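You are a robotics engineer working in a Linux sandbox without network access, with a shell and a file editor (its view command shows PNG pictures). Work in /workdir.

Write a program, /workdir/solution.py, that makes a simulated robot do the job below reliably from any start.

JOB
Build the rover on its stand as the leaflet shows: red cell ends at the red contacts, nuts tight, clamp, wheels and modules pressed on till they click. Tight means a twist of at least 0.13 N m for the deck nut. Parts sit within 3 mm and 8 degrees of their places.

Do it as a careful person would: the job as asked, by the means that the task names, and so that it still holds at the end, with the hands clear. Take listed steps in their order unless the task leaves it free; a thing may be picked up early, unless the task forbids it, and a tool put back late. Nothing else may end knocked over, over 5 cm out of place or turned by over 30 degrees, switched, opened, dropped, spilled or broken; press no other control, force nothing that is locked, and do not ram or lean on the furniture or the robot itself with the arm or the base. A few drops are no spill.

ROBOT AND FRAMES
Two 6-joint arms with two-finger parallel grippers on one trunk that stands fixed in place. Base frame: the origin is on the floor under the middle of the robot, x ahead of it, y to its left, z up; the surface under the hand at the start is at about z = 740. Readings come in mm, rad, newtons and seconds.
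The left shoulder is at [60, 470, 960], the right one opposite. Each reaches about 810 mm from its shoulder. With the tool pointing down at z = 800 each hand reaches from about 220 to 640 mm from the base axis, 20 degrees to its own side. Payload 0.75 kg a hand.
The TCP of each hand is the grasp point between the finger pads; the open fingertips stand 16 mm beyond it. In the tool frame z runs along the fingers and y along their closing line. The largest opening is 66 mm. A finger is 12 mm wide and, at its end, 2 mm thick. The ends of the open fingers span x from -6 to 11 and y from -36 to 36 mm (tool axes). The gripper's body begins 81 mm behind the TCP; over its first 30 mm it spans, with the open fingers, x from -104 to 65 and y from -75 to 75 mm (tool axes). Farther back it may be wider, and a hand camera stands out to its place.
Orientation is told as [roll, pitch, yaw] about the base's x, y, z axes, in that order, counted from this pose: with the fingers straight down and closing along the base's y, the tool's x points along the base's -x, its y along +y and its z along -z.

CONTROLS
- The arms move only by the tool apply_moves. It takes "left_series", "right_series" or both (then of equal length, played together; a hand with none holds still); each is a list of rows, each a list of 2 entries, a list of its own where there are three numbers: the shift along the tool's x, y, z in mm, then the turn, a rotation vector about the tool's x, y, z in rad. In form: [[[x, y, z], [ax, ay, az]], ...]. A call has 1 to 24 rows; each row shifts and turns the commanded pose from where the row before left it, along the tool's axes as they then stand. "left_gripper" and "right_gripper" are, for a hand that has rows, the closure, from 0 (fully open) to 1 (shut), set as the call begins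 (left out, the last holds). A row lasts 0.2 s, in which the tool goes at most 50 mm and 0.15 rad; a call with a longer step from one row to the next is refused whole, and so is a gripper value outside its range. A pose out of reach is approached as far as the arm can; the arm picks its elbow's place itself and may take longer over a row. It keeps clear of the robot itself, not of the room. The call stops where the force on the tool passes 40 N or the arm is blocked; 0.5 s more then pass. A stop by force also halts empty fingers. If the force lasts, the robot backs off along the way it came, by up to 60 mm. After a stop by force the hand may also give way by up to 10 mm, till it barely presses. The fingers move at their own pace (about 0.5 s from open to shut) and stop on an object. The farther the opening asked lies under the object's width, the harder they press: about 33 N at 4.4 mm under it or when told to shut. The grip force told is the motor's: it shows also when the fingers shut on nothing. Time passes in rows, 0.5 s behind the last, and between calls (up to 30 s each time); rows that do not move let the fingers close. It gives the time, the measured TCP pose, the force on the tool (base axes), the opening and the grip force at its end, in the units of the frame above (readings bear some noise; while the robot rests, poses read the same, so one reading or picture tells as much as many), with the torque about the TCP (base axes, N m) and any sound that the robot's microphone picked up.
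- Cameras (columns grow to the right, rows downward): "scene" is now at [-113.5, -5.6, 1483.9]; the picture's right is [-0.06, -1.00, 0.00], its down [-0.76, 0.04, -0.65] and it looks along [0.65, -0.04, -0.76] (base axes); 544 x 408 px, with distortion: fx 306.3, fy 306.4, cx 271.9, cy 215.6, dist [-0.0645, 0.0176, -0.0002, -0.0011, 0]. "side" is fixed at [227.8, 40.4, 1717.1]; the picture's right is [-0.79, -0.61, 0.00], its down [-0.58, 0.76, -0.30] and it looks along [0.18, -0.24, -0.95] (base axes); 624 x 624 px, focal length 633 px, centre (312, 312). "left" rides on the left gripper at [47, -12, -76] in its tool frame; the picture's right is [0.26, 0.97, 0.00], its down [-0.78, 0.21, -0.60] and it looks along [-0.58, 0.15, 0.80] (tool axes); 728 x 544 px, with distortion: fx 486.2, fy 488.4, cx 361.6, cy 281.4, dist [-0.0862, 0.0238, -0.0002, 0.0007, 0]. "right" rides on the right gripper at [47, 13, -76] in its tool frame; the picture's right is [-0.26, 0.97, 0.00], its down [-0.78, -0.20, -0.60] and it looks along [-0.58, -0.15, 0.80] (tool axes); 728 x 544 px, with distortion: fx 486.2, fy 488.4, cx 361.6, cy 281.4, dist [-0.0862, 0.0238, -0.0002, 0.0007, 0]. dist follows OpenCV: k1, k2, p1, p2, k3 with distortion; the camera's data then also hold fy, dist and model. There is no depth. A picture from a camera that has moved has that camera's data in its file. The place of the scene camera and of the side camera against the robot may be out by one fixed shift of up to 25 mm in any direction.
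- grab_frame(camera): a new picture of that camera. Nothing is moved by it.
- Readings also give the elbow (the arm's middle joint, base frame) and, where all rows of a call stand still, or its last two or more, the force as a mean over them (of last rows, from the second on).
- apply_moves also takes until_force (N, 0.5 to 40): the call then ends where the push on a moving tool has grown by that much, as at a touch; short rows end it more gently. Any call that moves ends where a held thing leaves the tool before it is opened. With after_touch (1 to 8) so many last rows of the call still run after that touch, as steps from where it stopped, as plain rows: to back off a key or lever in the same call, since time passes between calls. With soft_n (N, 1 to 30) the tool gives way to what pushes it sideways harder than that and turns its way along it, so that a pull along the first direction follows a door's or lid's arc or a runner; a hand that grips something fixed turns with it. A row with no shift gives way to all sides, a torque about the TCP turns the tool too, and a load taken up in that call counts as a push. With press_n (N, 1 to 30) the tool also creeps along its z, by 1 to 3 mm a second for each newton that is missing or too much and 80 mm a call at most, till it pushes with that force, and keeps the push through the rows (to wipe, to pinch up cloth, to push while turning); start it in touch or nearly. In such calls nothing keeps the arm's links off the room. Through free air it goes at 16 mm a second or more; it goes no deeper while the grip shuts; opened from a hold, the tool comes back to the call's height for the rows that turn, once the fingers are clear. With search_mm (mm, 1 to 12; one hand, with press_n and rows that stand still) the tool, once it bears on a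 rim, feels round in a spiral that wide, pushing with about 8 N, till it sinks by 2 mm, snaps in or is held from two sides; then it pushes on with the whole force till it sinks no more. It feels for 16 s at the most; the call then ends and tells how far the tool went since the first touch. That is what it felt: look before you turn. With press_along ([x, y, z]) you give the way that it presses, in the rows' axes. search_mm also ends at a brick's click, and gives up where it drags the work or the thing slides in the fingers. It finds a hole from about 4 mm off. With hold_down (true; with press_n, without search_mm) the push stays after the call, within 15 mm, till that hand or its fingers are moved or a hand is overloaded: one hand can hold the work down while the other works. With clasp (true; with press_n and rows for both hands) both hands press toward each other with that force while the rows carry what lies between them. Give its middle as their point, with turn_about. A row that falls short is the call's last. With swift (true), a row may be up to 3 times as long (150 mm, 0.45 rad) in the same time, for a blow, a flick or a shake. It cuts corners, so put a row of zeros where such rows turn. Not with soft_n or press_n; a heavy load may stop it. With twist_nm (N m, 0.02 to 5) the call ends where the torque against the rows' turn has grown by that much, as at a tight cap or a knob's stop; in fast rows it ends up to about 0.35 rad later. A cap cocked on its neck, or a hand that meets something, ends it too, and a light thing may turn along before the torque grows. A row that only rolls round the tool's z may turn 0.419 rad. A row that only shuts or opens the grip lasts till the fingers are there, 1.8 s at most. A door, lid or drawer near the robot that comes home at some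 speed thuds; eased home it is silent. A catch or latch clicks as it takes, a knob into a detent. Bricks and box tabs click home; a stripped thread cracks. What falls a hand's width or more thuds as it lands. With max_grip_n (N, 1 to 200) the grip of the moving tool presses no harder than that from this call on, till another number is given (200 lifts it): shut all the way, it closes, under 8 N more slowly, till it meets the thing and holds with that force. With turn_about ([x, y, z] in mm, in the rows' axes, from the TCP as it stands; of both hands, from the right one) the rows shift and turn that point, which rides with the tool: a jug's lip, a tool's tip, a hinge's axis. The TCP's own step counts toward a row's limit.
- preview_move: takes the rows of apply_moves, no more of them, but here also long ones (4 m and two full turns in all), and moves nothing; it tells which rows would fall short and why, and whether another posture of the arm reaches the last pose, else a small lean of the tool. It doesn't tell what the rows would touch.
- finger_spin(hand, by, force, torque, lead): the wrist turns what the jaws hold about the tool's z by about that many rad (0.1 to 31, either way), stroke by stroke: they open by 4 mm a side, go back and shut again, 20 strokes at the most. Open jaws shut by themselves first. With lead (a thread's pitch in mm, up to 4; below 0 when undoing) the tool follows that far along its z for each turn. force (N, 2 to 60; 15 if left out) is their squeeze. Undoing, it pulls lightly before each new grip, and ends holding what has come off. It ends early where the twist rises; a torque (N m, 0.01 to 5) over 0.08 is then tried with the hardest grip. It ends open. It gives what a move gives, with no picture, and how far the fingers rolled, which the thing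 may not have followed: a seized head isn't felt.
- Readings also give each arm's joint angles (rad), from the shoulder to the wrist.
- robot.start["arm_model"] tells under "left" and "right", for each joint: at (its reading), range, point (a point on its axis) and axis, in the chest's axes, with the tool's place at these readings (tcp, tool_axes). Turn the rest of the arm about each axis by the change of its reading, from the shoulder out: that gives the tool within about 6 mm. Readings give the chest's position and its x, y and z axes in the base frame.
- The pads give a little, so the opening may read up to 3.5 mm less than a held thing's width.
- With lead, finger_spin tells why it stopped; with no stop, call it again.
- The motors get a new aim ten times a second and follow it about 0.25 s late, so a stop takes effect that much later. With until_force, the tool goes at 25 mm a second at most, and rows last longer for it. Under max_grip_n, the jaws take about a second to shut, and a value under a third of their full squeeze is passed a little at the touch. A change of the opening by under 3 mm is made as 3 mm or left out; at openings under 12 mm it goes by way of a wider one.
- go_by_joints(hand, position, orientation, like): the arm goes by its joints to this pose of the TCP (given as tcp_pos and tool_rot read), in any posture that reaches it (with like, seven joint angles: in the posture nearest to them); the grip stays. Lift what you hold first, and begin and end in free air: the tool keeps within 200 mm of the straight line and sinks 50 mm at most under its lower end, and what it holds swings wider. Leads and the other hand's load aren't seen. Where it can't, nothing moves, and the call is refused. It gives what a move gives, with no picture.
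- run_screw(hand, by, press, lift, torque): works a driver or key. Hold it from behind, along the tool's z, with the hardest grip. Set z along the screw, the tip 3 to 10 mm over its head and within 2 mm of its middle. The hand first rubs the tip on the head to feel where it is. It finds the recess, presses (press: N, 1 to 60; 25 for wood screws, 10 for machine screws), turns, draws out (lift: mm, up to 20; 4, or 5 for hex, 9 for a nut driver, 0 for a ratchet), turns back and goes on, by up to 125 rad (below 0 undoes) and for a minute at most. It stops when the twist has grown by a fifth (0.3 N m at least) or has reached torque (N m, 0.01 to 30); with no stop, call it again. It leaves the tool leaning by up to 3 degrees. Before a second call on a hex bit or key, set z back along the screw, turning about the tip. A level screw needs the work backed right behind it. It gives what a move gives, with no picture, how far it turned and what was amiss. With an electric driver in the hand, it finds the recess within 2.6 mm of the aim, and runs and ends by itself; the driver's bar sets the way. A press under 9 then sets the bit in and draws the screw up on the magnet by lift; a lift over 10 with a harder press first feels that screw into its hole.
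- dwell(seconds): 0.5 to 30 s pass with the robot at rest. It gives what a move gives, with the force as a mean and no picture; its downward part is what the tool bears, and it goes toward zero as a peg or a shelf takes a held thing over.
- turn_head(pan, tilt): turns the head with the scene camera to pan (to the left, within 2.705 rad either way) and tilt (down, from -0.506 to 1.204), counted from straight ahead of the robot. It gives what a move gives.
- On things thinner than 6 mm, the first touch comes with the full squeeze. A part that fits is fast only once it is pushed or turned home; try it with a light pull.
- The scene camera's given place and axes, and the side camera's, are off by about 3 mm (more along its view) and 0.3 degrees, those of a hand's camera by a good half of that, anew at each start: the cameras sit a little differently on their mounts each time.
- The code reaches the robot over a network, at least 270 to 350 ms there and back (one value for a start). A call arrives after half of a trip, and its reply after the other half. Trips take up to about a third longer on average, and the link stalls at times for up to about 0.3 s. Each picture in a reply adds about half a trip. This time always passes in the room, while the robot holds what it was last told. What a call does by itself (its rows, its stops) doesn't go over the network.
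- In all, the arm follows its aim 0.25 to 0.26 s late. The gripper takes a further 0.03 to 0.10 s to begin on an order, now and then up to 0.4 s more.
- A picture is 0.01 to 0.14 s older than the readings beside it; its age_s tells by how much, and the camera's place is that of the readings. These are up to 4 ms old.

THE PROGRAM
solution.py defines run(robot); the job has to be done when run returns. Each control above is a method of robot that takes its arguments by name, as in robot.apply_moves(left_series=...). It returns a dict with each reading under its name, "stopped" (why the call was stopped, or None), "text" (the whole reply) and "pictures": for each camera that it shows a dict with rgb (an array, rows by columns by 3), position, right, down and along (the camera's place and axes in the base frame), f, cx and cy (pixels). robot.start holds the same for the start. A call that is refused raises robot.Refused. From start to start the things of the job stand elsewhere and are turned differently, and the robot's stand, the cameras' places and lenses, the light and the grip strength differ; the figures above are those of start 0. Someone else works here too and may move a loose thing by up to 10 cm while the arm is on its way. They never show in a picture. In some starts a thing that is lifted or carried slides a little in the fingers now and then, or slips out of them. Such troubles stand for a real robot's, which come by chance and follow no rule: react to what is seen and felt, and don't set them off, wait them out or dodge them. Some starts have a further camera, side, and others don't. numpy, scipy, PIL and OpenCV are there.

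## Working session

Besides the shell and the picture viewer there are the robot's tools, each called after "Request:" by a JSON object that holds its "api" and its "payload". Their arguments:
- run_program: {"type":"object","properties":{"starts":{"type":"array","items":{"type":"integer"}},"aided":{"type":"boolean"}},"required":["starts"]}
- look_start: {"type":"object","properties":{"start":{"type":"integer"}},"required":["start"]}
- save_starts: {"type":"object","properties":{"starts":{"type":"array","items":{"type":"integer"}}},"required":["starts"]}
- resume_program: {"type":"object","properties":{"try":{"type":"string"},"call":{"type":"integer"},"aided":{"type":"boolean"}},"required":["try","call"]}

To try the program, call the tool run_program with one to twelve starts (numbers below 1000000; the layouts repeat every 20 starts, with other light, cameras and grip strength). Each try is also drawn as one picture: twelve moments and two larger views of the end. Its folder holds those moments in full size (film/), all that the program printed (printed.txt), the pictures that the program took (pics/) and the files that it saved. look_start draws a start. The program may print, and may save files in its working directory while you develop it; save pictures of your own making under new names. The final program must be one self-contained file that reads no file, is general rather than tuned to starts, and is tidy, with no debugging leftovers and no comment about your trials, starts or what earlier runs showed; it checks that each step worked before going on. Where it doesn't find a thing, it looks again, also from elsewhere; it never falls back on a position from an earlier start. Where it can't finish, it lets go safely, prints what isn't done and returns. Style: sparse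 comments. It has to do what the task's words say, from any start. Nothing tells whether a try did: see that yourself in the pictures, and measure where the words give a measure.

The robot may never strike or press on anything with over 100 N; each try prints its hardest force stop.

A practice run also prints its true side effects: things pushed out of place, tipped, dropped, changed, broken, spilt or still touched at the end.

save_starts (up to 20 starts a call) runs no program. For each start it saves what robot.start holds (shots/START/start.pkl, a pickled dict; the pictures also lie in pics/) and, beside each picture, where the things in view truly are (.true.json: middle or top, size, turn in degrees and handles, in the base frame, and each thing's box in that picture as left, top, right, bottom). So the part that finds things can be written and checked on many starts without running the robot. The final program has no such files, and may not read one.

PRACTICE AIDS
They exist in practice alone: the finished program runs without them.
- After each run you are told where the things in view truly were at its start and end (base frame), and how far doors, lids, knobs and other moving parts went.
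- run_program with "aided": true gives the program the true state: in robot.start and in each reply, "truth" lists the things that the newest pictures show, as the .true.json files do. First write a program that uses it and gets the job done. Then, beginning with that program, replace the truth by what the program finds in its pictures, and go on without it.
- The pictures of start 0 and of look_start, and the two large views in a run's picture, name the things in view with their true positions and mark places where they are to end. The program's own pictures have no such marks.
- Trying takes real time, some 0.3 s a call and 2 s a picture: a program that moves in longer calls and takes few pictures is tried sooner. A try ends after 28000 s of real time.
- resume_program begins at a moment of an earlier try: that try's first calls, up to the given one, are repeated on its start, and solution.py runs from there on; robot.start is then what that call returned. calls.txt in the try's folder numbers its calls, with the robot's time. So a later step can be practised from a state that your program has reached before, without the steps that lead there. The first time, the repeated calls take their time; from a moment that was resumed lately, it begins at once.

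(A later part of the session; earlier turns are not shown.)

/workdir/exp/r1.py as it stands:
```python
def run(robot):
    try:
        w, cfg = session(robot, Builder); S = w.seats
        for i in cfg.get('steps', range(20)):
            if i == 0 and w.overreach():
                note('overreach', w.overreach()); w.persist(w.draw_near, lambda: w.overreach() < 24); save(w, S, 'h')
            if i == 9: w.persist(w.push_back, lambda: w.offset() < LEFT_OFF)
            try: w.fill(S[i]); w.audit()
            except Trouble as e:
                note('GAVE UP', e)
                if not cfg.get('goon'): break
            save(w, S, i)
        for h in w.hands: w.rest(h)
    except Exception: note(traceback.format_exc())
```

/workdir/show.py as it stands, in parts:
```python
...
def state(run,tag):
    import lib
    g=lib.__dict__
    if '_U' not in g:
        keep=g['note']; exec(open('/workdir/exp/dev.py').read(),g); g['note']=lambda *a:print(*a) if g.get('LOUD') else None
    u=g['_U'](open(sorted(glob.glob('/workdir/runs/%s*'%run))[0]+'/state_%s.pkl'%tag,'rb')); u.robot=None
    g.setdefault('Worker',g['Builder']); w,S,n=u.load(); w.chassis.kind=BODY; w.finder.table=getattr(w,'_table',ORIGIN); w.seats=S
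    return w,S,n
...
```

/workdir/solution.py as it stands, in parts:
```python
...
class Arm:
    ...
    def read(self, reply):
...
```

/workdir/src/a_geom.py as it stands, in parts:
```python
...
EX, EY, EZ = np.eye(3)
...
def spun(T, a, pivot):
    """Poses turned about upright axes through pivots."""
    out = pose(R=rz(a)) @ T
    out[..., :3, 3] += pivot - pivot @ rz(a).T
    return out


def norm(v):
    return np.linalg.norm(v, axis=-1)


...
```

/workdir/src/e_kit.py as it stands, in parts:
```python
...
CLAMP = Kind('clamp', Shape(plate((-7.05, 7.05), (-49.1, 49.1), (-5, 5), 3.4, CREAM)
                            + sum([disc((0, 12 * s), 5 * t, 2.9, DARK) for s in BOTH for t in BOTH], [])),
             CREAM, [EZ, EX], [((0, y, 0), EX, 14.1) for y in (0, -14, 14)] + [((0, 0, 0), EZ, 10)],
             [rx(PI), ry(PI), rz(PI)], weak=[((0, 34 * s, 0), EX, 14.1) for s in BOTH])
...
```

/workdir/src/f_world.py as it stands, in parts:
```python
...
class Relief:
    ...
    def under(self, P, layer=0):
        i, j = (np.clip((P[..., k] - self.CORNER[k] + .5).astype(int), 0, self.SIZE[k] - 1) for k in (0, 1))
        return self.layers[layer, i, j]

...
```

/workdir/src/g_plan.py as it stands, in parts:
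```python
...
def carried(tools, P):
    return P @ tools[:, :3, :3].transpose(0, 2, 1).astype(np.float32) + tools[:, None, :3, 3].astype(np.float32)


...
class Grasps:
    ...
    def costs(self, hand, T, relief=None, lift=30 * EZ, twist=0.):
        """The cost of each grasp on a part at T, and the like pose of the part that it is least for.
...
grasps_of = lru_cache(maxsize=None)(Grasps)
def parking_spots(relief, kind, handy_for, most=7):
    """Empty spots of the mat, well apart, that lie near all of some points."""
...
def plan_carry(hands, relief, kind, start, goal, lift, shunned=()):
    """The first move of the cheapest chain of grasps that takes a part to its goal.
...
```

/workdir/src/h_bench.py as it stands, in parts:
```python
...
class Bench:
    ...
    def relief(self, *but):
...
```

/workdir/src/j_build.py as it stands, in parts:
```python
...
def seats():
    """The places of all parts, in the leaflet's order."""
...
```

```bash
cd /workdir && cat src/c_vision.py; cat show.py lib.py o.sh build.py py
```

```text
# ---------------------------------------------------------------- pictures

TONES = np.array([[1 / 3, 1 / 3, 1 / 3], [1., -1, 0], [0, -1, 1.]])


def tones(rgb):
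    """Log brightness and two log colour ratios."""
    return np.log(np.asarray(rgb, np.float32) + 14) @ TONES.T.astype(np.float32)


def sample(image, uv):
    flat = uv.reshape(-1, 2).astype(np.float32)
    rows = np.resize(flat, (len(flat) // 512 + 1, 512, 2))
    out = cv2.remap(image, rows, None, cv2.INTER_LINEAR, borderMode=cv2.BORDER_REPLICATE)
    return out.reshape(-1, *image.shape[2:])[:len(flat)].reshape(*uv.shape[:-1], *image.shape[2:]).astype(np.float32)


class View:
    """A picture; T is its camera's pose in the frame that things are looked for in."""

    def __init__(self, picture):
        self.rgb = cv2.GaussianBlur(np.ascontiguousarray(picture['rgb']), (0, 0), .7)
        self.focal = np.array([picture['f'], picture.get('fy', picture['f'])])
        self.middle = np.array([picture['cx'], picture['cy']])
        self.dist = np.array(picture.get('dist', np.zeros(5)), float)
        axes = np.array([picture['right'], picture['down'], picture['along']]).T
        self.T = pose(picture['position'], Rotation.from_matrix(axes).as_matrix())
        self.free = np.zeros(self.rgb.shape[:2], np.uint8)
        self.free[3:-3, 3:-3] = 1

    def pixel(self, X):
        """Pixels of points given in the camera's axes."""
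        z = np.maximum(X[..., 2], 1.)
        x, y = X[..., 0] / z, X[..., 1] / z
        k1, k2, p1, p2, k3 = self.dist
        r = np.minimum(x * x + y * y, 1.5)
        return np.stack([x * k + 2 * p1 * x * y + p2 * (r + 2 * x * x),
                         y * k + 2 * p2 * x * y + p1 * (r + 2 * y * y)], -1) * self.focal + self.middle

    def project(self, P):
        return self.pixel(apply(inv(self.T), P))

    def rays(self, uv):
        K = np.array([[self.focal[0], 0, self.middle[0]], [0, self.focal[1], self.middle[1]], [0, 0, 1]])
        xy = cv2.undistortPoints(np.asarray(uv, float).reshape(-1, 1, 2), K, self.dist)[:, 0]
        return unit(np.c_[xy, np.ones(len(xy))]) @ self.T[:3, :3].T

    def on_level(self, uv, z):
        d = self.rays(uv)
        return self.T[:3, 3] + d * ((z - self.T[2, 3]) / d[:, 2:])

    def shows(self, uv):
        u, v = np.moveaxis(np.clip(uv, 0, np.array(self.free.shape[::-1]) - 1).round().astype(int), -1, 0)
        return self.free[v, u] > 0


def shaded(scene, which, normal):
    return scene.colour[which] * (.5 + .5 * np.clip(normal[:, 2:], -.2, 1))


class Edges:
    """The visible edge points of one placed shape, each with the like edges that lie near it in a picture."""
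    KEPT, FINEST = 4, .28

    def __init__(self, view, shape, T, others, reach, most=900, pitch=4.):
        eye = view.T[:3, 3]
        P, along, owner, rank, inset = shape.edges(apply(inv(T), eye))
        to_camera = inv(view.T) @ T
        X = apply(to_camera, P)
        stride = np.maximum(1, np.round(pitch * X[:, 2] / view.focal[0] / shape.PITCH))
        keep = np.flatnonzero((X[:, 2] > 20) & (rank % stride == 0) & view.shows(view.pixel(X)))
        keep = keep[np.linspace(0, len(keep) - 1, min(len(keep), int(2.5 * most))).astype(int)]
        P, along, owner, inset = P[keep], along[keep], owner[keep], inset[keep]
        sight = apply(T, P) - eye
        far = norm(sight)
        side = np.cross(unit(sight), along @ T[:3, :3].T)
        good = norm(side) > .3
        side = unit(side) * (far / view.focal[0])[:, None]
        scene = Scene([(shape, T)] + list(others))
        thin = shape.kind[owner] == LINE
        on_own, colours = thin, []
        for s in (-.35, .35, -.9, .9):
            hit, which, normal = scene.cast(eye, unit(sight + s * side))
            own = (which >= 0) & (scene.body[which] == 0) & (scene.index[which] == owner)
            good &= own | (hit > far - (1.5 if abs(s) < .5 else 6))
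            on_own = on_own | own & (abs(s) < .5)
            colours.append(tones(shaded(scene, which, normal)))
        expect = np.where(thin[:, None], tones(shape.colour[owner]), colours[3]) - colours[2]
        good &= on_own & (norm(expect) > .1)
        keep = np.flatnonzero(good)
        keep = keep[np.linspace(0, len(keep) - 1, min(len(keep), most)).astype(int)]
        self.points, self.owner, thin, self.expect = (P + inset)[keep], owner[keep], thin[keep], expect[keep]
        X = apply(to_camera, self.points)
        self.uv = view.pixel(X)
        slope = np.stack([view.pixel(X + .01 * axis) - self.uv for axis in to_camera[:3, :3].T], -1) / .01
        tangent = unit(np.einsum('nij,nj->ni', slope, along[keep]))
        self.normal = np.c_[-tangent[:, 1], tangent[:, 0]]
        self.normal *= np.sign(np.einsum('ni,nij,nj->n', self.normal, slope, side[keep] @ T[:3, :3]))[:, None]
        coarse = np.maximum(1, self.FINEST * view.focal[0] / X[:, 2:])
        pull = np.einsum('ni,nij->nj', self.normal / coarse, slope)
        self.normal *= coarse
        self.J = np.c_[pull, np.cross(self.points, pull)]
        self._search(view, tangent, thin, reach)

    def _search(self, view, tangent, thin, reach):
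        s = np.arange(-reach - 4, reach + 5)
        across = self.uv[:, None] + s[:, None] * self.normal[:, None]
        rgb = sum(sample(view.rgb, across + k * tangent[:, None]) for k in (-1.5, 0, 1.5)) / 3
        tone = tones(rgb)

        def filtered(v):
            rise = v[:, 4:-2] - v[:, 2:-4] + .5 * (v[:, 5:-1] - v[:, 1:-5])
            return np.where(thin[:, None, None], 2 * v[:, 3:-3] - v[:, 6:] - v[:, :-6], rise)
        seen, plain = filtered(tone), filtered(rgb)
        size = norm(self.expect)[:, None]
        match = (seen * self.expect[:, None]).sum(2) / size
        mid = match[:, 1:-1]
        alike = np.maximum(mid, 0) / (norm(seen[:, 1:-1]) + 1e-6)
        merit = alike ** 2 * mid ** 2 / (mid ** 2 + (.04 + .15 * np.minimum(size, 1)) ** 2)
        merit *= (mid >= match[:, :-2]) & (mid > match[:, 2:]) & view.shows(across[:, 4:-4])
        best = np.argsort(-merit, 1)[:, :self.KEPT]
        self.merit = np.take_along_axis(merit, best, 1)
        rows = np.arange(len(best))[:, None]
        a, b, c = ((plain[rows, best + k] * plain[rows, best + 1]).sum(2) for k in range(3))
        self.offset = best - reach + np.clip((a - c) / np.minimum(2 * (a - 2 * b + c), -1e-6), -.9, .9)


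class Fit:
    """Pose of a shape that agrees best with the pictures, starting from T with covariance cov (its own axes).

    The edge points together count for no more than `worth` independent ones.
    """
    NOISE = 1.6

    def __init__(self, shape, T, cov, views, others=(), tries=1200, most=900, worth=1e4):
        self.T, start = T, T
        stiff = np.linalg.inv(cov)
        self.info, self.count, self.score, self.share = np.zeros((6, 6)), 0, 0., 0.
        for first in (True, False, False):
            sets = [Edges(v, shape, self.T, others, 5, most) for v in views]
            J = np.vstack([e.J for e in sets])
            if len(J) < 8:
                return
            reach = int(np.clip(2.5 * np.sqrt(np.percentile(((J @ cov) * J).sum(1), 70)), 5, 36))
            if first and reach > 5:
                sets = [Edges(v, shape, self.T, others, reach, most) for v in views]
            offset, merit = np.vstack([e.offset for e in sets]), np.vstack([e.merit for e in sets])
            before, excess = change(start, self.T), max(1, len(J) / worth)
            seeds = self._seeds(J, offset, merit, cov, reach, tries) if first else [np.zeros(6)]
            results = [self._settle(J, offset, merit, stiff * excess, before, d, first) for d in seeds]
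            self.score, d, weight = max(results, key=lambda r: r[0])
            self.T = self.T @ step(d)
            self.info = J.T @ (J * weight[:, None]) / self.NOISE ** 2 / max(excess, len(J) / 120)
            self.count, self.share = len(J), weight.mean()
            if not first and np.percentile(np.abs(J @ d), 90) < 1:
                break

    @staticmethod
    def _seeds(J, offset, merit, cov, reach, tries):
        few = np.linspace(0, len(J) - 1, min(len(J), 300)).astype(int)
        grid = np.arange(-reach - 1, reach + 2)
        table = (merit[few, :, None] * np.exp(-.5 * ((grid - offset[few, :, None]) / (1 + reach / 10)) ** 2)).max(1)
        table[:, [0, -1]] = 0
        z = np.random.default_rng(0).normal(size=(tries, 6)) * np.linspace(0, 1.3, tries)[:, None] ** .3
        d = z @ np.linalg.cholesky(cov).T
        moved = J[few] @ d.T
        score = np.take_along_axis(table, np.clip(moved.round().astype(int) + reach + 1, 0, len(grid) - 1), 1).sum(0)
        seeds = [np.zeros(6)]
        for _ in range(7):
            k = score.argmax()
            seeds.append(d[k])
            score[np.abs(moved - moved[:, k:k + 1]).mean(0) < 1 + reach / 12] = -1
        return seeds

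    def _settle(self, J, offset, merit, stiff, before, d, wide):
        for width in (3.5, 2.8, 2.2, 1.7, 1.3, 1., 1.) if wide else (1.5, 1.2, 1., .9, .9):
            miss = offset - (J @ d)[:, None]
            like = merit / (1 + (miss / width) ** 2 / 2) ** 2
            pick = like.argmax(1)[:, None]
            weight, aim = np.take_along_axis(like, pick, 1)[:, 0], np.take_along_axis(offset, pick, 1)[:, 0]
            w = weight / (self.NOISE * width) ** 2
            d = np.linalg.solve(J.T @ (J * w[:, None]) + stiff, J.T @ (w * aim) - stiff @ before)
        return weight.sum() - (d + before) @ stiff @ (d + before) * .5, d, weight


def misfit(seen, expected, hue=.06, darker=.36, brighter=.2):
    """How badly tones agree with the expected ones."""
    d = seen - expected
    off = (d[..., 1] ** 2 + d[..., 2] ** 2) / (hue + .2 * norm(expected[..., 1:])) ** 2
    return np.log1p((off + (d[..., 0] / np.where(d[..., 0] < 0, darker, brighter)) ** 2) / 2)


def unlikeness(seen, rgb, white):
    """Misfit of tones with a colour that may be paled by glare, or mirror the light if it is bright."""
    rgb = np.asarray(rgb, np.float32)
    plain, pale, mirror = (misfit(seen, tones(np.minimum(c, white)))
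                           for c in (rgb, rgb + 34, rgb * np.where(rgb[..., :1] > 150, 2.3, .7)))
    return np.minimum(np.minimum(plain, 2.5), .15 + np.minimum(pale, mirror))


def skin(shape, T, eye, n=16):
    """Points of a placed shape that an eye sees, their colours, and the area that each stands for."""
    R = swing(EZ, T[:3, 3] - eye)
    X = (apply(T, shape.hull) - eye) @ R
    flat = X[:, :2] / np.maximum(X[:, 2:], 1)
    low, size = flat.min(0), np.ptp(flat, axis=0)
    grid = (np.indices((n, n)).reshape(2, -1).T + .5) / n * size + low
    rays = unit(np.c_[grid, np.ones(n * n)]) @ R.T
    scene = Scene([(shape, T)])
    reach, which, normal = scene.cast(eye, rays)
    met = which >= 0
    return ((eye + rays * reach[:, None])[met], shaded(scene, which, normal)[met],
            size.prod() * (norm(T[:3, 3] - eye) / n) ** 2)


def rough_fit(shape, cov, view):
    """Where near the origin the grey, green and blue of a large shape agree best with a picture."""
    P, expected, _ = skin(shape, np.eye(4), view.T[:3, 3] * [1, 1, 0] + [0, 0, 2000], 130)
    rng, seen, expected = np.random.default_rng(0), tones(view.rgb), tones(expected)
    chance = norm(view.project(P) - view.middle) < 1.2 * norm(view.middle)
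    chances = [(norm(expected - tones(colour)) < .05) * (chance + .01) for colour in (GREY, GREEN, BLUE)]
    keep = np.concatenate([rng.choice(len(P), count, p=p / p.sum()) for p, count in zip(chances, (300, 200, 150))])
    P, expected, stiff, middle = P[keep], expected[keep], np.linalg.inv(cov), np.zeros(6)
    for count in [3000] + [400] * 10:
        d = rng.multivariate_normal(middle, cov, count)
        uv = view.project(P @ Rotation.from_rotvec(d[:, 3:]).as_matrix().transpose(0, 2, 1) + d[:, None, :3])
        tone, shown = sample(seen, uv), view.shows(uv)
        white = ((tone - expected) * shown[..., None]).sum(1, keepdims=True) / (shown.sum(1)[:, None, None] + 1)
        merit = .8 - misfit(tone - white, expected, .12, .5, .3)
        score = (merit * shown).sum(1) - ((d @ stiff) * d).sum(1)
        best = d[np.argsort(-score)[:20]]
        middle, cov = best[:5].mean(0), .15 * cov + 1.2 * np.cov(best.T)
    return step(middle), score.max() / len(P)


"""show.py RUN call... [-z zoom] [-r radius] [-n (no overlay too)] [-a at kind]"""
from lib import *
import argparse
KINDS={k.name:k for k in KIT}
def logs(run):
    d=sorted(glob.glob('/workdir/runs/%s*'%run))[0]; out={}
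    with open(d+'/views.log','rb') as f:
        while True:
            try: r=pickle.load(f)
            except EOFError: break
            out[r['call']]=r
    pics=sorted(p for p in glob.glob(d+'/pics/*.png') if not os.path.basename(p).startswith('000') and ('left' in p or 'right' in p))
    pics.sort(key=lambda p:int(os.path.basename(p).split('_')[0]))
    for r,p in zip(out.values(),pics[-len(out):] if len(pics)>len(out)+1 else pics): r['pic']=p
    return out
def view_of(r):
    j=json.load(open(r['pic'][:-4]+'.json')); j['rgb']=cv2.imread(r['pic'])[...,::-1]
    v=View(j); v.T=r['T']; v.raw=j['rgb']
    for hull, side in itertools.product(FINGER_HULLS, BOTH):
        P = (np.array(hull) + [0, r['width'] / 2, 0]) * [1, side, 1]
        P = (P[:, None, None] + (P[:, None] - P[:, None, None]) * np.linspace(0, 1, 8)[:, None]).reshape(-1, 3)
        o = cv2.convexHull(np.clip(v.pixel(apply(inv(r['mount']), P)), -9000, 9000).astype(np.int32))
        cv2.fillConvexPoly(v.free, o, 0); cv2.polylines(v.free, [o], True, 0, 14)
    return v
def bodies_of(r): return [(KINDS[n].shape,T) for n,T,_ in r['parts']]
def state(run,tag):
    import lib
    g=lib.__dict__
    if '_U' not in g:
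        keep=g['note']; exec(open('/workdir/exp/dev.py').read(),g); g['note']=lambda *a:print(*a) if g.get('LOUD') else None
    u=g['_U'](open(sorted(glob.glob('/workdir/runs/%s*'%run))[0]+'/state_%s.pkl'%tag,'rb')); u.robot=None
    g.setdefault('Worker',g['Builder']); w,S,n=u.load(); w.chassis.kind=BODY; w.finder.table=getattr(w,'_table',ORIGIN); w.seats=S
    return w,S,n
if __name__=='__main__':
    a=argparse.ArgumentParser(); a.add_argument('run'); a.add_argument('calls',type=int,nargs='+'); a.add_argument('-z',type=float,default=1); a.add_argument('-r',type=int,default=0)
    a.add_argument('-n',action='store_true'); a.add_argument('-p',action='store_true'); a.add_argument('-c',type=int,default=2); a.add_argument('-g',type=float,default=1); a.add_argument('-a',type=float,nargs=3); a=a.parse_args()
    L=logs(a.run); ims=[]
    for c in a.calls:
        r=L[c]; v=view_of(r); B=[(MAT,ORIGIN),(CHASSIS,r.get('chassis',ORIGIN))]+([(KINDS[r['load'][0]].shape,r['load'][1])] if r['load'] else [])
        B+=[b for b in bodies_of(r) if norm(v.project(b[1][:3,3])-v.middle)<600 and apply(inv(v.T),b[1][:3,3])[2]>30]
        crop=(np.array(a.a) if a.a else apply(r['tool'],[3,0,12]),a.r) if a.r else None
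        if a.n or a.p: ims.append(draw(v,[],scale=a.z,img=v.raw,crop=crop,gain=a.g))
        if not a.p: ims.append(draw(v,B,scale=a.z,img=v.raw,crop=crop,gain=a.g,cols=[(0,255,255),(0,255,255),(255,0,255) if r['load'] else (0,255,0)]+[(0,255,0)]*30))
    mont(ims,'/workdir/tmp/m.png',a.c,1)
import os
os.environ['OPENBLAS_NUM_THREADS']='1'
import glob,pickle,time,json,sys
for _f in sorted(glob.glob('/workdir/src/*.py')): exec(compile(open(_f).read(),_f,'exec'))
DEBUG=os.environ.get('DBG','').split(',')
note=lambda *a:None
from mont import mont
np.set_printoptions(precision=2,suppress=True,linewidth=200)
def draw(view,bodies,others=(),scale=1,img=None,crop=None,cols=((0,255,255),(255,0,255),(0,255,0),(255,255,0)),gain=1):
    im=np.clip((view.rgb if img is None else img)[...,::-1]*gain,0,255).astype('u1')
    im=cv2.resize(im,None,fx=scale,fy=scale,interpolation=cv2.INTER_CUBIC)
    for i,(s,T) in enumerate(bodies):
        e=Edges(view,s,T,[b for j,b in enumerate(bodies) if j!=i]+list(others),3,most=5000,pitch=5./scale)
        for u in (e.uv+.5)*scale-.5: cv2.circle(im,(int(u[0]*16),int(u[1]*16)),9,cols[i%len(cols)],-1,cv2.LINE_AA,4)
    if crop is not None:
        c=(view.project(crop[0])*scale).astype(int); r=crop[1]
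        im=cv2.getRectSubPix(im,(2*r,2*r),(float(c[0]),float(c[1])))
    return im
#!/bin/sh
# o.sh RUN [extra grep -v patterns]
r=$1; shift
d=/workdir/runs/$r; [ -d $d ] || d=$(ls -d $d* | head -1)
cat $d/out.txt | grep -v -e review -e sides -e "   look" "$@" | sed 's/np.float64//g; s/array//g; s/  */ /g' | cut -c1-${W:-200}
import glob,sys
def source(extra=()):
    return ''.join(open(f).read() for f in sorted(glob.glob('/workdir/src/*.py'))+list(extra))
if __name__=='__main__':
    open('/workdir/solution.py','w').write(source(sys.argv[1:]).rstrip()+'\n')
#!/bin/sh
rm -f /workdir/tmp/m.png
cd /workdir; PYTHONPATH=$PYTHONPATH:/workdir exec python3 "$@"
```

```bash
cd /workdir && cat > tmp/d14.py <<'E'
from tmp.sv import *
w,_,n=state(RUNS[14],'s'); S=seats(); w.shunned=[]
for s in S[:2]:
    goal=w.goal(s); p=min([p for p in w.parts if p.kind is s.kind and not p.seat],key=lambda p:norm(p.T[:3,3]-goal[:3,3])); p.T=goal; p.seat=s; s.part=p
p=[p for p in w.parts if p.kind is CLAMP][0]; G=grasps_of(CLAMP); rel=w.relief(p)
print(p.T)
for q in w.parts:
    if norm(q.T[:3,3]-p.T[:3,3])<120: print(q.kind.name,q.T[:3,3])
for tw in (0,.25,-.25,.45,-.45,.65,-.65,.85,-.85):
    sw=[ (rel.under(carried(spun(p.T[None],tw*f,p.T[None,:3,3]),CLAMP.shape.points[::6]),2)>carried(spun(p.T[None],tw*f,p.T[None,:3,3]),CLAMP.shape.points[::6])[...,2]+1.5).sum() for f in (.3,.6,1)]
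    print(tw,[(G.costs(h,p.T,rel,30*EZ,tw)[0].min().round(2),G.costs(h,p.T,None,30*EZ,tw)[0].min().round(2) if not tw else None) for h in w.hands],sw)
E
./py tmp/d14.py
```

```text
[[  -0.94    0.33   -0.     76.06]
 [  -0.33   -0.94    0.   -125.13]
 [  -0.      0.      1.      4.93]
 [   0.      0.      0.      1.  ]]
motor [ 44.19 -39.83  35.1 ]
clamp [  76.06 -125.13    4.93]
spacer [  51.07 -215.37   16.96]
0 [(np.float64(inf), np.float64(2.71)), (np.float64(inf), np.float64(inf))] [np.int64(0), np.int64(0), np.int64(0)]
0.25 [(np.float64(inf), None), (np.float64(inf), None)] [np.int64(0), np.int64(0), np.int64(0)]
-0.25 [(np.float64(inf), None), (np.float64(1.3), None)] [np.int64(0), np.int64(0), np.int64(0)]
0.45 [(np.float64(inf), None), (np.float64(inf), None)] [np.int64(0), np.int64(0), np.int64(0)]
-0.45 [(np.float64(inf), None), (np.float64(0.64), None)] [np.int64(0), np.int64(0), np.int64(0)]
0.65 [(np.float64(inf), None), (np.float64(3.5), None)] [np.int64(0), np.int64(0), np.int64(0)]
-0.65 [(np.float64(inf), None), (np.float64(0.5), None)] [np.int64(0), np.int64(0), np.int64(0)]
0.85 [(np.float64(inf), None), (np.float64(1.75), None)] [np.int64(0), np.int64(0), np.int64(0)]
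-0.85 [(np.float64(inf), None), (np.float64(0.38), None)] [np.int64(0), np.int64(0), np.int64(0)]
```

```bash
cd /workdir && cat >> tmp/d14.py <<'E'
goal=w.goal(S[2]); 
for h in w.hands:
    c=G.costs(h,goal,rel,S[2].way*(S[2].entry+24))[0]; print('last',h.arm.name,(c+G.weak).min(),c.min(),np.unique(G.pinch[c<np.inf]))
    c=G.costs(h,p.T,rel,30*EZ,-.45)[0]; print(np.unique(G.pinch[c<np.inf]), (c<np.inf).sum())
print(parking_spots(rel,CLAMP,[h.shoulder for h in w.hands]), [h.shoulder for h in w.hands])
print(plan_carry(w.hands,rel,CLAMP,p.T,goal,30*EZ))
E
./py tmp/d14.py | tail -8
```

```text
[array([  15., -136.,    0.]), array([  87., -128.,    0.]), array([ -9., 104.,   0.])] [array([-400.83,  414.2 ,  212.19]), array([-403.81, -529.16,  213.7 ])]
Move(hand=<lib.Hand object at 0x7fd6cf803610>, grasp=np.int64(752), twist=np.float64(-0.45), start=array([[   0.94,   -0.33,   -0.  ,   76.06],
       [   0.33,    0.94,    0.  , -125.13],
       [   0.  ,   -0.  ,    1.  ,    4.93],
       [   0.  ,    0.  ,    0.  ,    1.  ]]), end=array([[   0.94,   -0.34,    0.  ,   15.  ],
       [   0.34,    0.94,    0.  , -136.  ],
       [   0.  ,    0.  ,    1.  ,    5.  ],
       [   0.  ,    0.  ,    0.  ,    1.  ]]), final=np.False_)
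```

```bash
cd /workdir && ./py tmp/d14.py | tail -14 | head -6;  ./py tmp/plans.py 14 10 18
```

```text
0.85 [(np.float64(inf), None), (np.float64(1.75), None)] [np.int64(0), np.int64(0), np.int64(0)]
-0.85 [(np.float64(inf), None), (np.float64(0.38), None)] [np.int64(0), np.int64(0), np.int64(0)]
last left 0.20887336909040727 0.20887336909040727 [0 1 2 4 5]
[] 0
last right 2.1895227600253593 2.1895227600253593 [1 2]
[0 1 2 4 5] 76
14  d0   4    1    16+t 1    0    1    1    3    5+   0    1    0    1    1    0    1    2    1    1    9+  
  haul left [-73.05  50.52  41.27] [-0.   -0.34 -0.94] 0.1
  back right [-73.05 -50.52  41.27] [-0.    0.34 -0.94] 0.1
10  d84  2    2    10+  1    0    2    2    2    4    0    1    0    1    4    0    1    7    2    1    8+  
  haul left [-73.05  50.52  41.27] [-0.   -0.34 -0.94] 0.1
  back left [-73.05  50.52  41.27] [-0.   -0.34 -0.94] 0.1
18  d88  2    2    10t  1    0    2    2    2    6+   0    4    0    1    6+   0    1    12+  2    10+  9+  
```

```bash
cd /workdir && echo '{"steps":[0,1,2]}' > exp/cfg.json && python3 build.py exp/dev.py exp/r1.py && python3 -c "import ast;ast.parse(open('solution.py').read())"
```

```text
(no output)
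```

Request:
{"api": "run_program", "payload": {"starts": [10,18,13,3,14,15,11,9], "aided": true}}

```text
start 10: the program ran to its end; ended at 2415 s after 1468 calls; force stops 0; side effects: none; picture: runs/028_start10/film.png
truly, at the start (base frame, mm): gear motor middle [546.0, 159.0, 759.0], turned 167.0 degrees; rover cell middle [626.0, 160.0, 757.0], turned 9.0 degrees; gear motor middle [546.0, -139.0, 759.0], turned 13.0 degrees; rover cell middle [666.0, 160.0, 757.0], turned -171.0 degrees; deck spacer middle [667.0, -251.0, 765.0], turned 25.0 degrees; deck spacer middle [604.0, -348.0, 757.0], turned 156.0 degrees; deck spacer middle [455.0, -183.0, 765.0], turned 124.0 degrees; deck spacer middle [520.0, -312.0, 765.0], turned 27.0 degrees; rover deck middle [583.0, 285.0, 772.0], turned -90.0 degrees; rover wheel middle [472.0, 152.0, 774.0], turned 77.0 degrees; rover wheel middle [472.0, -132.0, 774.0], turned 104.0 degrees; motor clamp middle [633.0, -105.0, 753.0], turned -132.0 degrees; deck nut middle [514.0, -189.0, 754.0], turned 77.0 degrees; deck nut middle [525.0, -265.0, 754.0], turned 165.0 degrees; deck nut middle [472.0, -233.0, 754.0], turned -55.0 degrees; deck nut middle [449.0, -328.0, 754.0], turned -44.0 degrees
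truly, at the end (base frame, mm): gear motor middle [544.0, 11.0, 787.0], turned -90.0 degrees; rover cell middle [555.0, 192.0, 757.0], turned 2.0 degrees; gear motor middle [499.0, -74.0, 769.0], turned 90.0 degrees; rover cell middle [595.0, 188.0, 757.0], turned 0.0 degrees; deck spacer middle [613.0, -224.0, 765.0], turned 27.0 degrees; deck spacer middle [604.0, -348.0, 757.0], turned 156.0 degrees; deck spacer middle [391.0, -153.0, 765.0], turned 129.0 degrees; deck spacer middle [455.0, -279.0, 765.0], turned 27.0 degrees; rover deck middle [521.0, 319.0, 772.0], turned -90.0 degrees; rover wheel middle [401.0, 183.0, 774.0], turned 73.0 degrees; rover wheel middle [402.0, -100.0, 774.0], turned 107.0 degrees; motor clamp middle [490.0, 141.0, 763.0], turned 87.0 degrees; deck nut middle [450.0, -157.0, 754.0], turned 80.0 degrees; deck nut middle [462.0, -232.0, 754.0], turned 167.0 degrees; deck nut middle [413.0, -204.0, 754.0], turned -52.0 degrees; deck nut middle [393.0, -300.0, 754.0], turned -42.0 degrees
Once more: the motor lay otherwise.
Once more: the motor lay otherwise.
Once more: the clamp lay otherwise.
Once more: the clamp lay otherwise.

start 18: the program ran to its end; ended at 742 s after 443 calls; force stops 0; side effects: none; picture: runs/028_start18/film.png
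truly, at the start (base frame, mm): gear motor middle [546.0, 159.0, 759.0], turned 167.0 degrees; rover cell middle [626.0, 160.0, 757.0], turned 13.0 degrees; gear motor middle [546.0, -139.0, 759.0], turned 13.0 degrees; rover cell middle [666.0, 160.0, 757.0], turned -167.0 degrees; deck spacer middle [549.0, -204.0, 765.0], turned 166.0 degrees; deck spacer middle [509.0, -303.0, 765.0], turned 92.0 degrees; deck spacer middle [584.0, -180.0, 765.0], turned 8.0 degrees; deck spacer middle [533.0, -365.0, 746.0], turned -179.0 degrees; rover deck middle [583.0, 285.0, 772.0], turned -90.0 degrees; rover wheel middle [472.0, 152.0, 774.0], turned 78.0 degrees; rover wheel middle [472.0, -132.0, 774.0], turned 103.0 degrees; motor clamp middle [669.0, -122.0, 753.0], turned 103.0 degrees; deck nut middle [512.0, -200.0, 754.0], turned -90.0 degrees; deck nut middle [512.0, -250.0, 754.0], turned -90.0 degrees; deck nut middle [464.0, -200.0, 754.0], turned -90.0 degrees; deck nut middle [464.0, -250.0, 754.0], turned -90.0 degrees
truly, at the end (base frame, mm): gear motor middle [507.0, 98.0, 783.0], turned 172.0 degrees; rover cell middle [546.0, 195.0, 757.0], turned 158.0 degrees; gear motor middle [508.0, 0.0, 783.0], turned 15.0 degrees; rover cell middle [586.0, 192.0, 757.0], turned 0.0 degrees; deck spacer middle [472.0, -166.0, 765.0], turned 167.0 degrees; deck spacer middle [435.0, -265.0, 765.0], turned 94.0 degrees; deck spacer middle [508.0, -142.0, 765.0], turned 8.0 degrees; deck spacer middle [533.0, -365.0, 746.0], turned -180.0 degrees; rover deck middle [514.0, 324.0, 772.0], turned -90.0 degrees; rover wheel middle [392.0, 187.0, 774.0], turned 97.0 degrees; rover wheel middle [393.0, -96.0, 774.0], turned 0.0 degrees; motor clamp middle [460.0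, -38.0, 769.0], turned 98.0 degrees; deck nut middle [440.0, -164.0, 754.0], turned -87.0 degrees; deck nut middle [442.0, -214.0, 754.0], turned -87.0 degrees; deck nut middle [396.0, -167.0, 754.0], turned -87.0 degrees; deck nut middle [398.0, -217.0, 754.0], turned -87.0 degrees
Once more: the motor lay otherwise.
Once more: the clamp lay otherwise.
Once more: the clamp was not where it should be.
Once more: the clamp was not where it should be.
Once more: the clamp was not where it should be.
Once more: the clamp was not where it should be.
Once more: the clamp was not where it should be.
Once more: the clamp was not where it should be.
Once more: the clamp lay otherwise.
Once more: the clamp was not where it should be.
Once more: the clamp was not where it should be.
Once more: the clamp lay otherwise.

start 13: the program ran to its end; ended at 606 s after 354 calls; force stops 0; side effects: none; picture: runs/028_start13/film.png
truly, at the start (base frame, mm): gear motor middle [496.0, 109.0, 759.0], turned 167.0 degrees; rover cell middle [576.0, 110.0, 757.0], turned 19.0 degrees; gear motor middle [496.0, -189.0, 759.0], turned 12.0 degrees; rover cell middle [616.0, 110.0, 757.0], turned -161.0 degrees; deck spacer middle [576.0, -223.0, 765.0], turned 46.0 degrees; deck spacer middle [557.0, -449.0, 757.0], turned 92.0 degrees; deck spacer middle [471.0, -284.0, 765.0], turned 30.0 degrees; deck spacer middle [402.0, -334.0, 765.0], turned 174.0 degrees; rover deck middle [533.0, 235.0, 772.0], turned -90.0 degrees; rover wheel middle [422.0, 102.0, 774.0], turned 81.0 degrees; rover wheel middle [422.0, -182.0, 774.0], turned 100.0 degrees; motor clamp middle [610.0, -205.0, 753.0], turned -90.0 degrees; deck nut middle [462.0, -250.0, 754.0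], turned -90.0 degrees; deck nut middle [506.0, -360.0, 754.0], turned -37.0 degrees; deck nut middle [389.0, -234.0, 754.0], turned -89.0 degrees; deck nut middle [386.0, -369.0, 754.0], turned -159.0 degrees
truly, at the end (base frame, mm): gear motor middle [502.0, 14.0, 783.0], turned 168.0 degrees; rover cell middle [541.0, 115.0, 757.0], turned 180.0 degrees; gear motor middle [501.0, -84.0, 783.0], turned 12.0 degrees; rover cell middle [580.0, 114.0, 757.0], turned 0.0 degrees; deck spacer middle [543.0, -219.0, 765.0], turned 47.0 degrees; deck spacer middle [557.0, -449.0, 757.0], turned 92.0 degrees; deck spacer middle [435.0, -279.0, 765.0], turned 31.0 degrees; deck spacer middle [366.0, -328.0, 765.0], turned 175.0 degrees; rover deck middle [503.0, 240.0, 772.0], turned -91.0 degrees; rover wheel middle [387.0, 108.0, 774.0], turned 76.0 degrees; rover wheel middle [385.0, -176.0, 774.0], turned 105.0 degrees; motor clamp middle [517.0, -34.0, 799.0], turned -91.0 degrees; deck nut middle [427.0, -245.0, 754.0], turned -90.0 degrees; deck nut middle [471.0, -355.0, 754.0], turned -37.0 degrees; deck nut middle [353.0, -229.0, 754.0], turned -89.0 degrees; deck nut middle [351.0, -364.0, 754.0], turned -159.0 degrees
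Once more: the clamp lay otherwise.

start 3: the program ran to its end; ended at 480 s after 290 calls; force stops 0; side effects: none; picture: runs/028_start3/film.png
truly, at the start (base frame, mm): gear motor middle [396.0, 209.0, 759.0], turned 167.0 degrees; rover cell middle [476.0, 210.0, 757.0], turned 9.0 degrees; gear motor middle [396.0, -89.0, 759.0], turned 13.0 degrees; rover cell middle [516.0, 210.0, 757.0], turned -171.0 degrees; deck spacer middle [523.0, -176.0, 765.0], turned -88.0 degrees; deck spacer middle [374.0, -288.0, 765.0], turned -16.0 degrees; deck spacer middle [420.0, -155.0, 765.0], turned -90.0 degrees; deck spacer middle [398.0, -322.0, 757.0], turned -61.0 degrees; rover deck middle [433.0, 335.0, 772.0], turned -90.0 degrees; rover wheel middle [322.0, 202.0, 774.0], turned 73.0 degrees; rover wheel middle [322.0, -82.0, 774.0], turned 109.0 degrees; motor clamp middle [541.0, 17.0, 753.0], turned 85.0 degrees; deck nut middle [362.0, -150.0, 754.0], turned -90.0 degrees; deck nut middle [392.0, -221.0, 754.0], turned -97.0 degrees; deck nut middle [314.0, -150.0, 754.0], turned -90.0 degrees; deck nut middle [314.0, -200.0, 754.0], turned -90.0 degrees
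truly, at the end (base frame, mm): gear motor middle [440.0, 109.0, 783.0], turned 168.0 degrees; rover cell middle [476.0, 210.0, 757.0], turned 8.0 degrees; gear motor middle [440.0, 12.0, 783.0], turned 12.0 degrees; rover cell middle [516.0, 210.0, 757.0], turned -172.0 degrees; deck spacer middle [523.0, -176.0, 765.0], turned -88.0 degrees; deck spacer middle [374.0, -288.0, 765.0], turned -16.0 degrees; deck spacer middle [420.0, -155.0, 765.0], turned -90.0 degrees; deck spacer middle [398.0, -322.0, 757.0], turned -61.0 degrees; rover deck middle [433.0, 335.0, 772.0], turned -90.0 degrees; rover wheel middle [322.0, 202.0, 774.0], turned 70.0 degrees; rover wheel middle [322.0, -82.0, 774.0], turned 112.0 degrees; motor clamp middle [455.0, 61.0, 799.0], turned 90.0 degrees; deck nut middle [362.0, -150.0, 754.0], turned -90.0 degrees; deck nut middle [392.0, -221.0, 754.0], turned -97.0 degrees; deck nut middle [314.0, -150.0, 754.0], turned -90.0 degrees; deck nut middle [314.0, -200.0, 754.0], turned -90.0 degrees

start 14: the program ran to its end; ended at 458 s after 267 calls; force stops 0; side effects: none; picture: runs/028_start14/film.png
truly, at the start (base frame, mm): gear motor middle [446.0, 209.0, 759.0], turned 167.0 degrees; rover cell middle [526.0, 210.0, 757.0], turned 8.0 degrees; gear motor middle [446.0, -89.0, 759.0], turned 13.0 degrees; rover cell middle [566.0, 210.0, 757.0], turned -172.0 degrees; deck spacer middle [512.0, -155.0, 765.0], turned -90.0 degrees; deck spacer middle [387.0, -241.0, 765.0], turned -83.0 degrees; deck spacer middle [556.0, -202.0, 765.0], turned -157.0 degrees; deck spacer middle [431.0, -351.0, 757.0], turned 93.0 degrees; rover deck middle [483.0, 335.0, 772.0], turned -90.0 degrees; rover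 wheel middle [372.0, 202.0, 774.0], turned 74.0 degrees; rover wheel middle [372.0, -82.0, 774.0], turned 107.0 degrees; motor clamp middle [537.0, -65.0, 753.0], turned 110.0 degrees; deck nut middle [412.0, -150.0, 754.0], turned -90.0 degrees; deck nut middle [425.0, -268.0, 754.0], turned -170.0 degrees; deck nut middle [330.0, -152.0, 754.0], turned -13.0 degrees; deck nut middle [364.0, -200.0, 754.0], turned -90.0 degrees
truly, at the end (base frame, mm): gear motor middle [490.0, 109.0, 783.0], turned 167.0 degrees; rover cell middle [526.0, 210.0, 757.0], turned 8.0 degrees; gear motor middle [488.0, 12.0, 783.0], turned 11.0 degrees; rover cell middle [566.0, 210.0, 757.0], turned -172.0 degrees; deck spacer middle [512.0, -155.0, 765.0], turned -90.0 degrees; deck spacer middle [387.0, -241.0, 765.0], turned -83.0 degrees; deck spacer middle [556.0, -202.0, 765.0], turned -157.0 degrees; deck spacer middle [431.0, -351.0, 757.0], turned 93.0 degrees; rover deck middle [483.0, 335.0, 772.0], turned -90.0 degrees; rover wheel middle [372.0, 202.0, 774.0], turned 70.0 degrees; rover wheel middle [372.0, -82.0, 774.0], turned 112.0 degrees; motor clamp middle [505.0, 60.0, 799.0], turned 90.0 degrees; deck nut middle [412.0, -150.0, 754.0], turned -90.0 degrees; deck nut middle [458.0, -249.0, 754.0], turned -169.0 degrees; deck nut middle [330.0, -152.0, 754.0], turned -13.0 degrees; deck nut middle [364.0, -200.0, 754.0], turned -90.0 degrees
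Once more: no room round the clamp.
Once more: no room round the clamp.

start 15: the program ran to its end; ended at 360 s after 207 calls; force stops 0; side effects: none; picture: runs/028_start15/film.png
truly, at the start (base frame, mm): gear motor middle [396.0, 109.0, 759.0], turned 167.0 degrees; rover cell middle [476.0, 110.0, 757.0], turned 0.0 degrees; gear motor middle [396.0, -189.0, 759.0], turned 13.0 degrees; rover cell middle [516.0, 110.0, 757.0], turned 180.0 degrees; deck spacer middle [510.0, -311.0, 765.0], turned 13.0 degrees; deck spacer middle [299.0, -354.0, 765.0], turned 105.0 degrees; deck spacer middle [440.0, -239.0, 765.0], turned 66.0 degrees; deck spacer middle [458.0, -351.0, 765.0], turned 144.0 degrees; rover deck middle [433.0, 235.0, 772.0], turned -90.0 degrees; rover wheel middle [322.0, 102.0, 774.0], turned 71.0 degrees; rover wheel middle [322.0, -182.0, 774.0], turned 109.0 degrees; motor clamp middle [532.0, -205.0, 753.0], turned 99.0 degrees; deck nut middle [362.0, -250.0, 754.0], turned -90.0 degrees; deck nut middle [396.0, -293.0, 754.0], turned -111.0 degrees; deck nut middle [305.0, -222.0, 754.0], turned -59.0 degrees; deck nut middle [303.0, -313.0, 754.0], turned 118.0 degrees
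truly, at the end (base frame, mm): gear motor middle [439.0, 9.0, 783.0], turned 168.0 degrees; rover cell middle [476.0, 110.0, 757.0], turned 1.0 degrees; gear motor middle [438.0, -89.0, 783.0], turned 11.0 degrees; rover cell middle [516.0, 110.0, 757.0], turned -179.0 degrees; deck spacer middle [510.0, -311.0, 765.0], turned 13.0 degrees; deck spacer middle [299.0, -354.0, 765.0], turned 105.0 degrees; deck spacer middle [440.0, -239.0, 765.0], turned 66.0 degrees; deck spacer middle [458.0, -351.0, 765.0], turned 144.0 degrees; rover deck middle [433.0, 235.0, 772.0], turned -90.0 degrees; rover wheel middle [322.0, 102.0, 774.0], turned 68.0 degrees; rover wheel middle [322.0, -182.0, 774.0], turned 112.0 degrees; motor clamp middle [455.0, -40.0, 799.0], turned 90.0 degrees; deck nut middle [362.0, -250.0, 754.0], turned -90.0 degrees; deck nut middle [396.0, -293.0, 754.0], turned -111.0 degrees; deck nut middle [305.0, -222.0, 754.0], turned -59.0 degrees; deck nut middle [303.0, -313.0, 754.0], turned 118.0 degrees

start 11: the program ran to its end; ended at 378 s after 225 calls; force stops 0; side effects: none; picture: runs/028_start11/film.png
truly, at the start (base frame, mm): gear motor middle [396.0, 159.0, 759.0], turned 167.0 degrees; rover cell middle [476.0, 160.0, 757.0], turned 8.0 degrees; gear motor middle [396.0, -139.0, 759.0], turned 13.0 degrees; rover cell middle [516.0, 160.0, 757.0], turned -172.0 degrees; deck spacer middle [499.0, -204.0, 765.0], turned -108.0 degrees; deck spacer middle [461.0, -399.0, 757.0], turned 30.0 degrees; deck spacer middle [516.0, -265.0, 765.0], turned -38.0 degrees; deck spacer middle [434.0, -254.0, 765.0], turned -9.0 degrees; rover deck middle [433.0, 285.0, 772.0], turned -90.0 degrees; rover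 wheel middle [322.0, 152.0, 774.0], turned 69.0 degrees; rover wheel middle [322.0, -132.0, 774.0], turned 113.0 degrees; motor clamp middle [494.0, -131.0, 753.0], turned 127.0 degrees; deck nut middle [362.0, -200.0, 754.0], turned -90.0 degrees; deck nut middle [313.0, -379.0, 746.0], turned 177.0 degrees; deck nut middle [280.0, -203.0, 754.0], turned 119.0 degrees; deck nut middle [295.0, -310.0, 754.0], turned -5.0 degrees
truly, at the end (base frame, mm): gear motor middle [438.0, 60.0, 783.0], turned 168.0 degrees; rover cell middle [476.0, 160.0, 757.0], turned 8.0 degrees; gear motor middle [440.0, -38.0, 783.0], turned 12.0 degrees; rover cell middle [516.0, 160.0, 757.0], turned -172.0 degrees; deck spacer middle [499.0, -204.0, 765.0], turned -108.0 degrees; deck spacer middle [461.0, -399.0, 757.0], turned 30.0 degrees; deck spacer middle [516.0, -265.0, 765.0], turned -38.0 degrees; deck spacer middle [434.0, -254.0, 765.0], turned -9.0 degrees; rover deck middle [433.0, 285.0, 772.0], turned -90.0 degrees; rover wheel middle [322.0, 152.0, 774.0], turned 66.0 degrees; rover wheel middle [322.0, -132.0, 774.0], turned 117.0 degrees; motor clamp middle [455.0, 10.0, 799.0], turned -89.0 degrees; deck nut middle [362.0, -200.0, 754.0], turned -90.0 degrees; deck nut middle [313.0, -379.0, 746.0], turned 177.0 degrees; deck nut middle [280.0, -203.0, 754.0], turned 119.0 degrees; deck nut middle [295.0, -310.0, 754.0], turned -5.0 degrees

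start 9: the program ran to its end; ended at 249 s after 145 calls; force stops 0; side effects: none; picture: runs/028_start9/film.png
truly, at the start (base frame, mm): gear motor middle [396.0, 9.0, 759.0], turned 167.0 degrees; rover cell middle [476.0, 10.0, 757.0], turned 13.0 degrees; gear motor middle [396.0, -289.0, 759.0], turned 13.0 degrees; rover cell middle [516.0, 10.0, 757.0], turned -167.0 degrees; deck spacer middle [535.0, -352.0, 765.0], turned -50.0 degrees; deck spacer middle [421.0, -536.0, 757.0], turned 98.0 degrees; deck spacer middle [497.0, -356.0, 765.0], turned -162.0 degrees; deck spacer middle [398.0, -500.0, 757.0], turned -52.0 degrees; rover deck middle [433.0, 135.0, 772.0], turned -90.0 degrees; rover wheel middle [322.0, 2.0, 774.0], turned 69.0 degrees; rover wheel middle [322.0, -282.0, 774.0], turned 114.0 degrees; motor clamp middle [516.0, -281.0, 753.0], turned -49.0 degrees; deck nut middle [338.0, -389.0, 754.0], turned 6.0 degrees; deck nut middle [393.0, -408.0, 754.0], turned -38.0 degrees; deck nut middle [277.0, -333.0, 754.0], turned 11.0 degrees; deck nut middle [290.0, -409.0, 754.0], turned 85.0 degrees
truly, at the end (base frame, mm): gear motor middle [439.0, -91.0, 783.0], turned 168.0 degrees; rover cell middle [476.0, 10.0, 757.0], turned 12.0 degrees; gear motor middle [439.0, -190.0, 783.0], turned 12.0 degrees; rover cell middle [516.0, 10.0, 757.0], turned -168.0 degrees; deck spacer middle [535.0, -352.0, 765.0], turned -50.0 degrees; deck spacer middle [421.0, -536.0, 757.0], turned 98.0 degrees; deck spacer middle [497.0, -356.0, 765.0], turned -162.0 degrees; deck spacer middle [398.0, -500.0, 757.0], turned -52.0 degrees; rover deck middle [433.0, 135.0, 772.0], turned -90.0 degrees; rover wheel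 middle [322.0, 2.0, 774.0], turned 67.0 degrees; rover wheel middle [322.0, -282.0, 774.0], turned 117.0 degrees; motor clamp middle [455.0, -140.0, 799.0], turned 90.0 degrees; deck nut middle [338.0, -389.0, 754.0], turned 6.0 degrees; deck nut middle [393.0, -408.0, 754.0], turned -38.0 degrees; deck nut middle [277.0, -333.0, 754.0], turned 11.0 degrees; deck nut middle [290.0, -409.0, 754.0], turned 85.0 degrees
```

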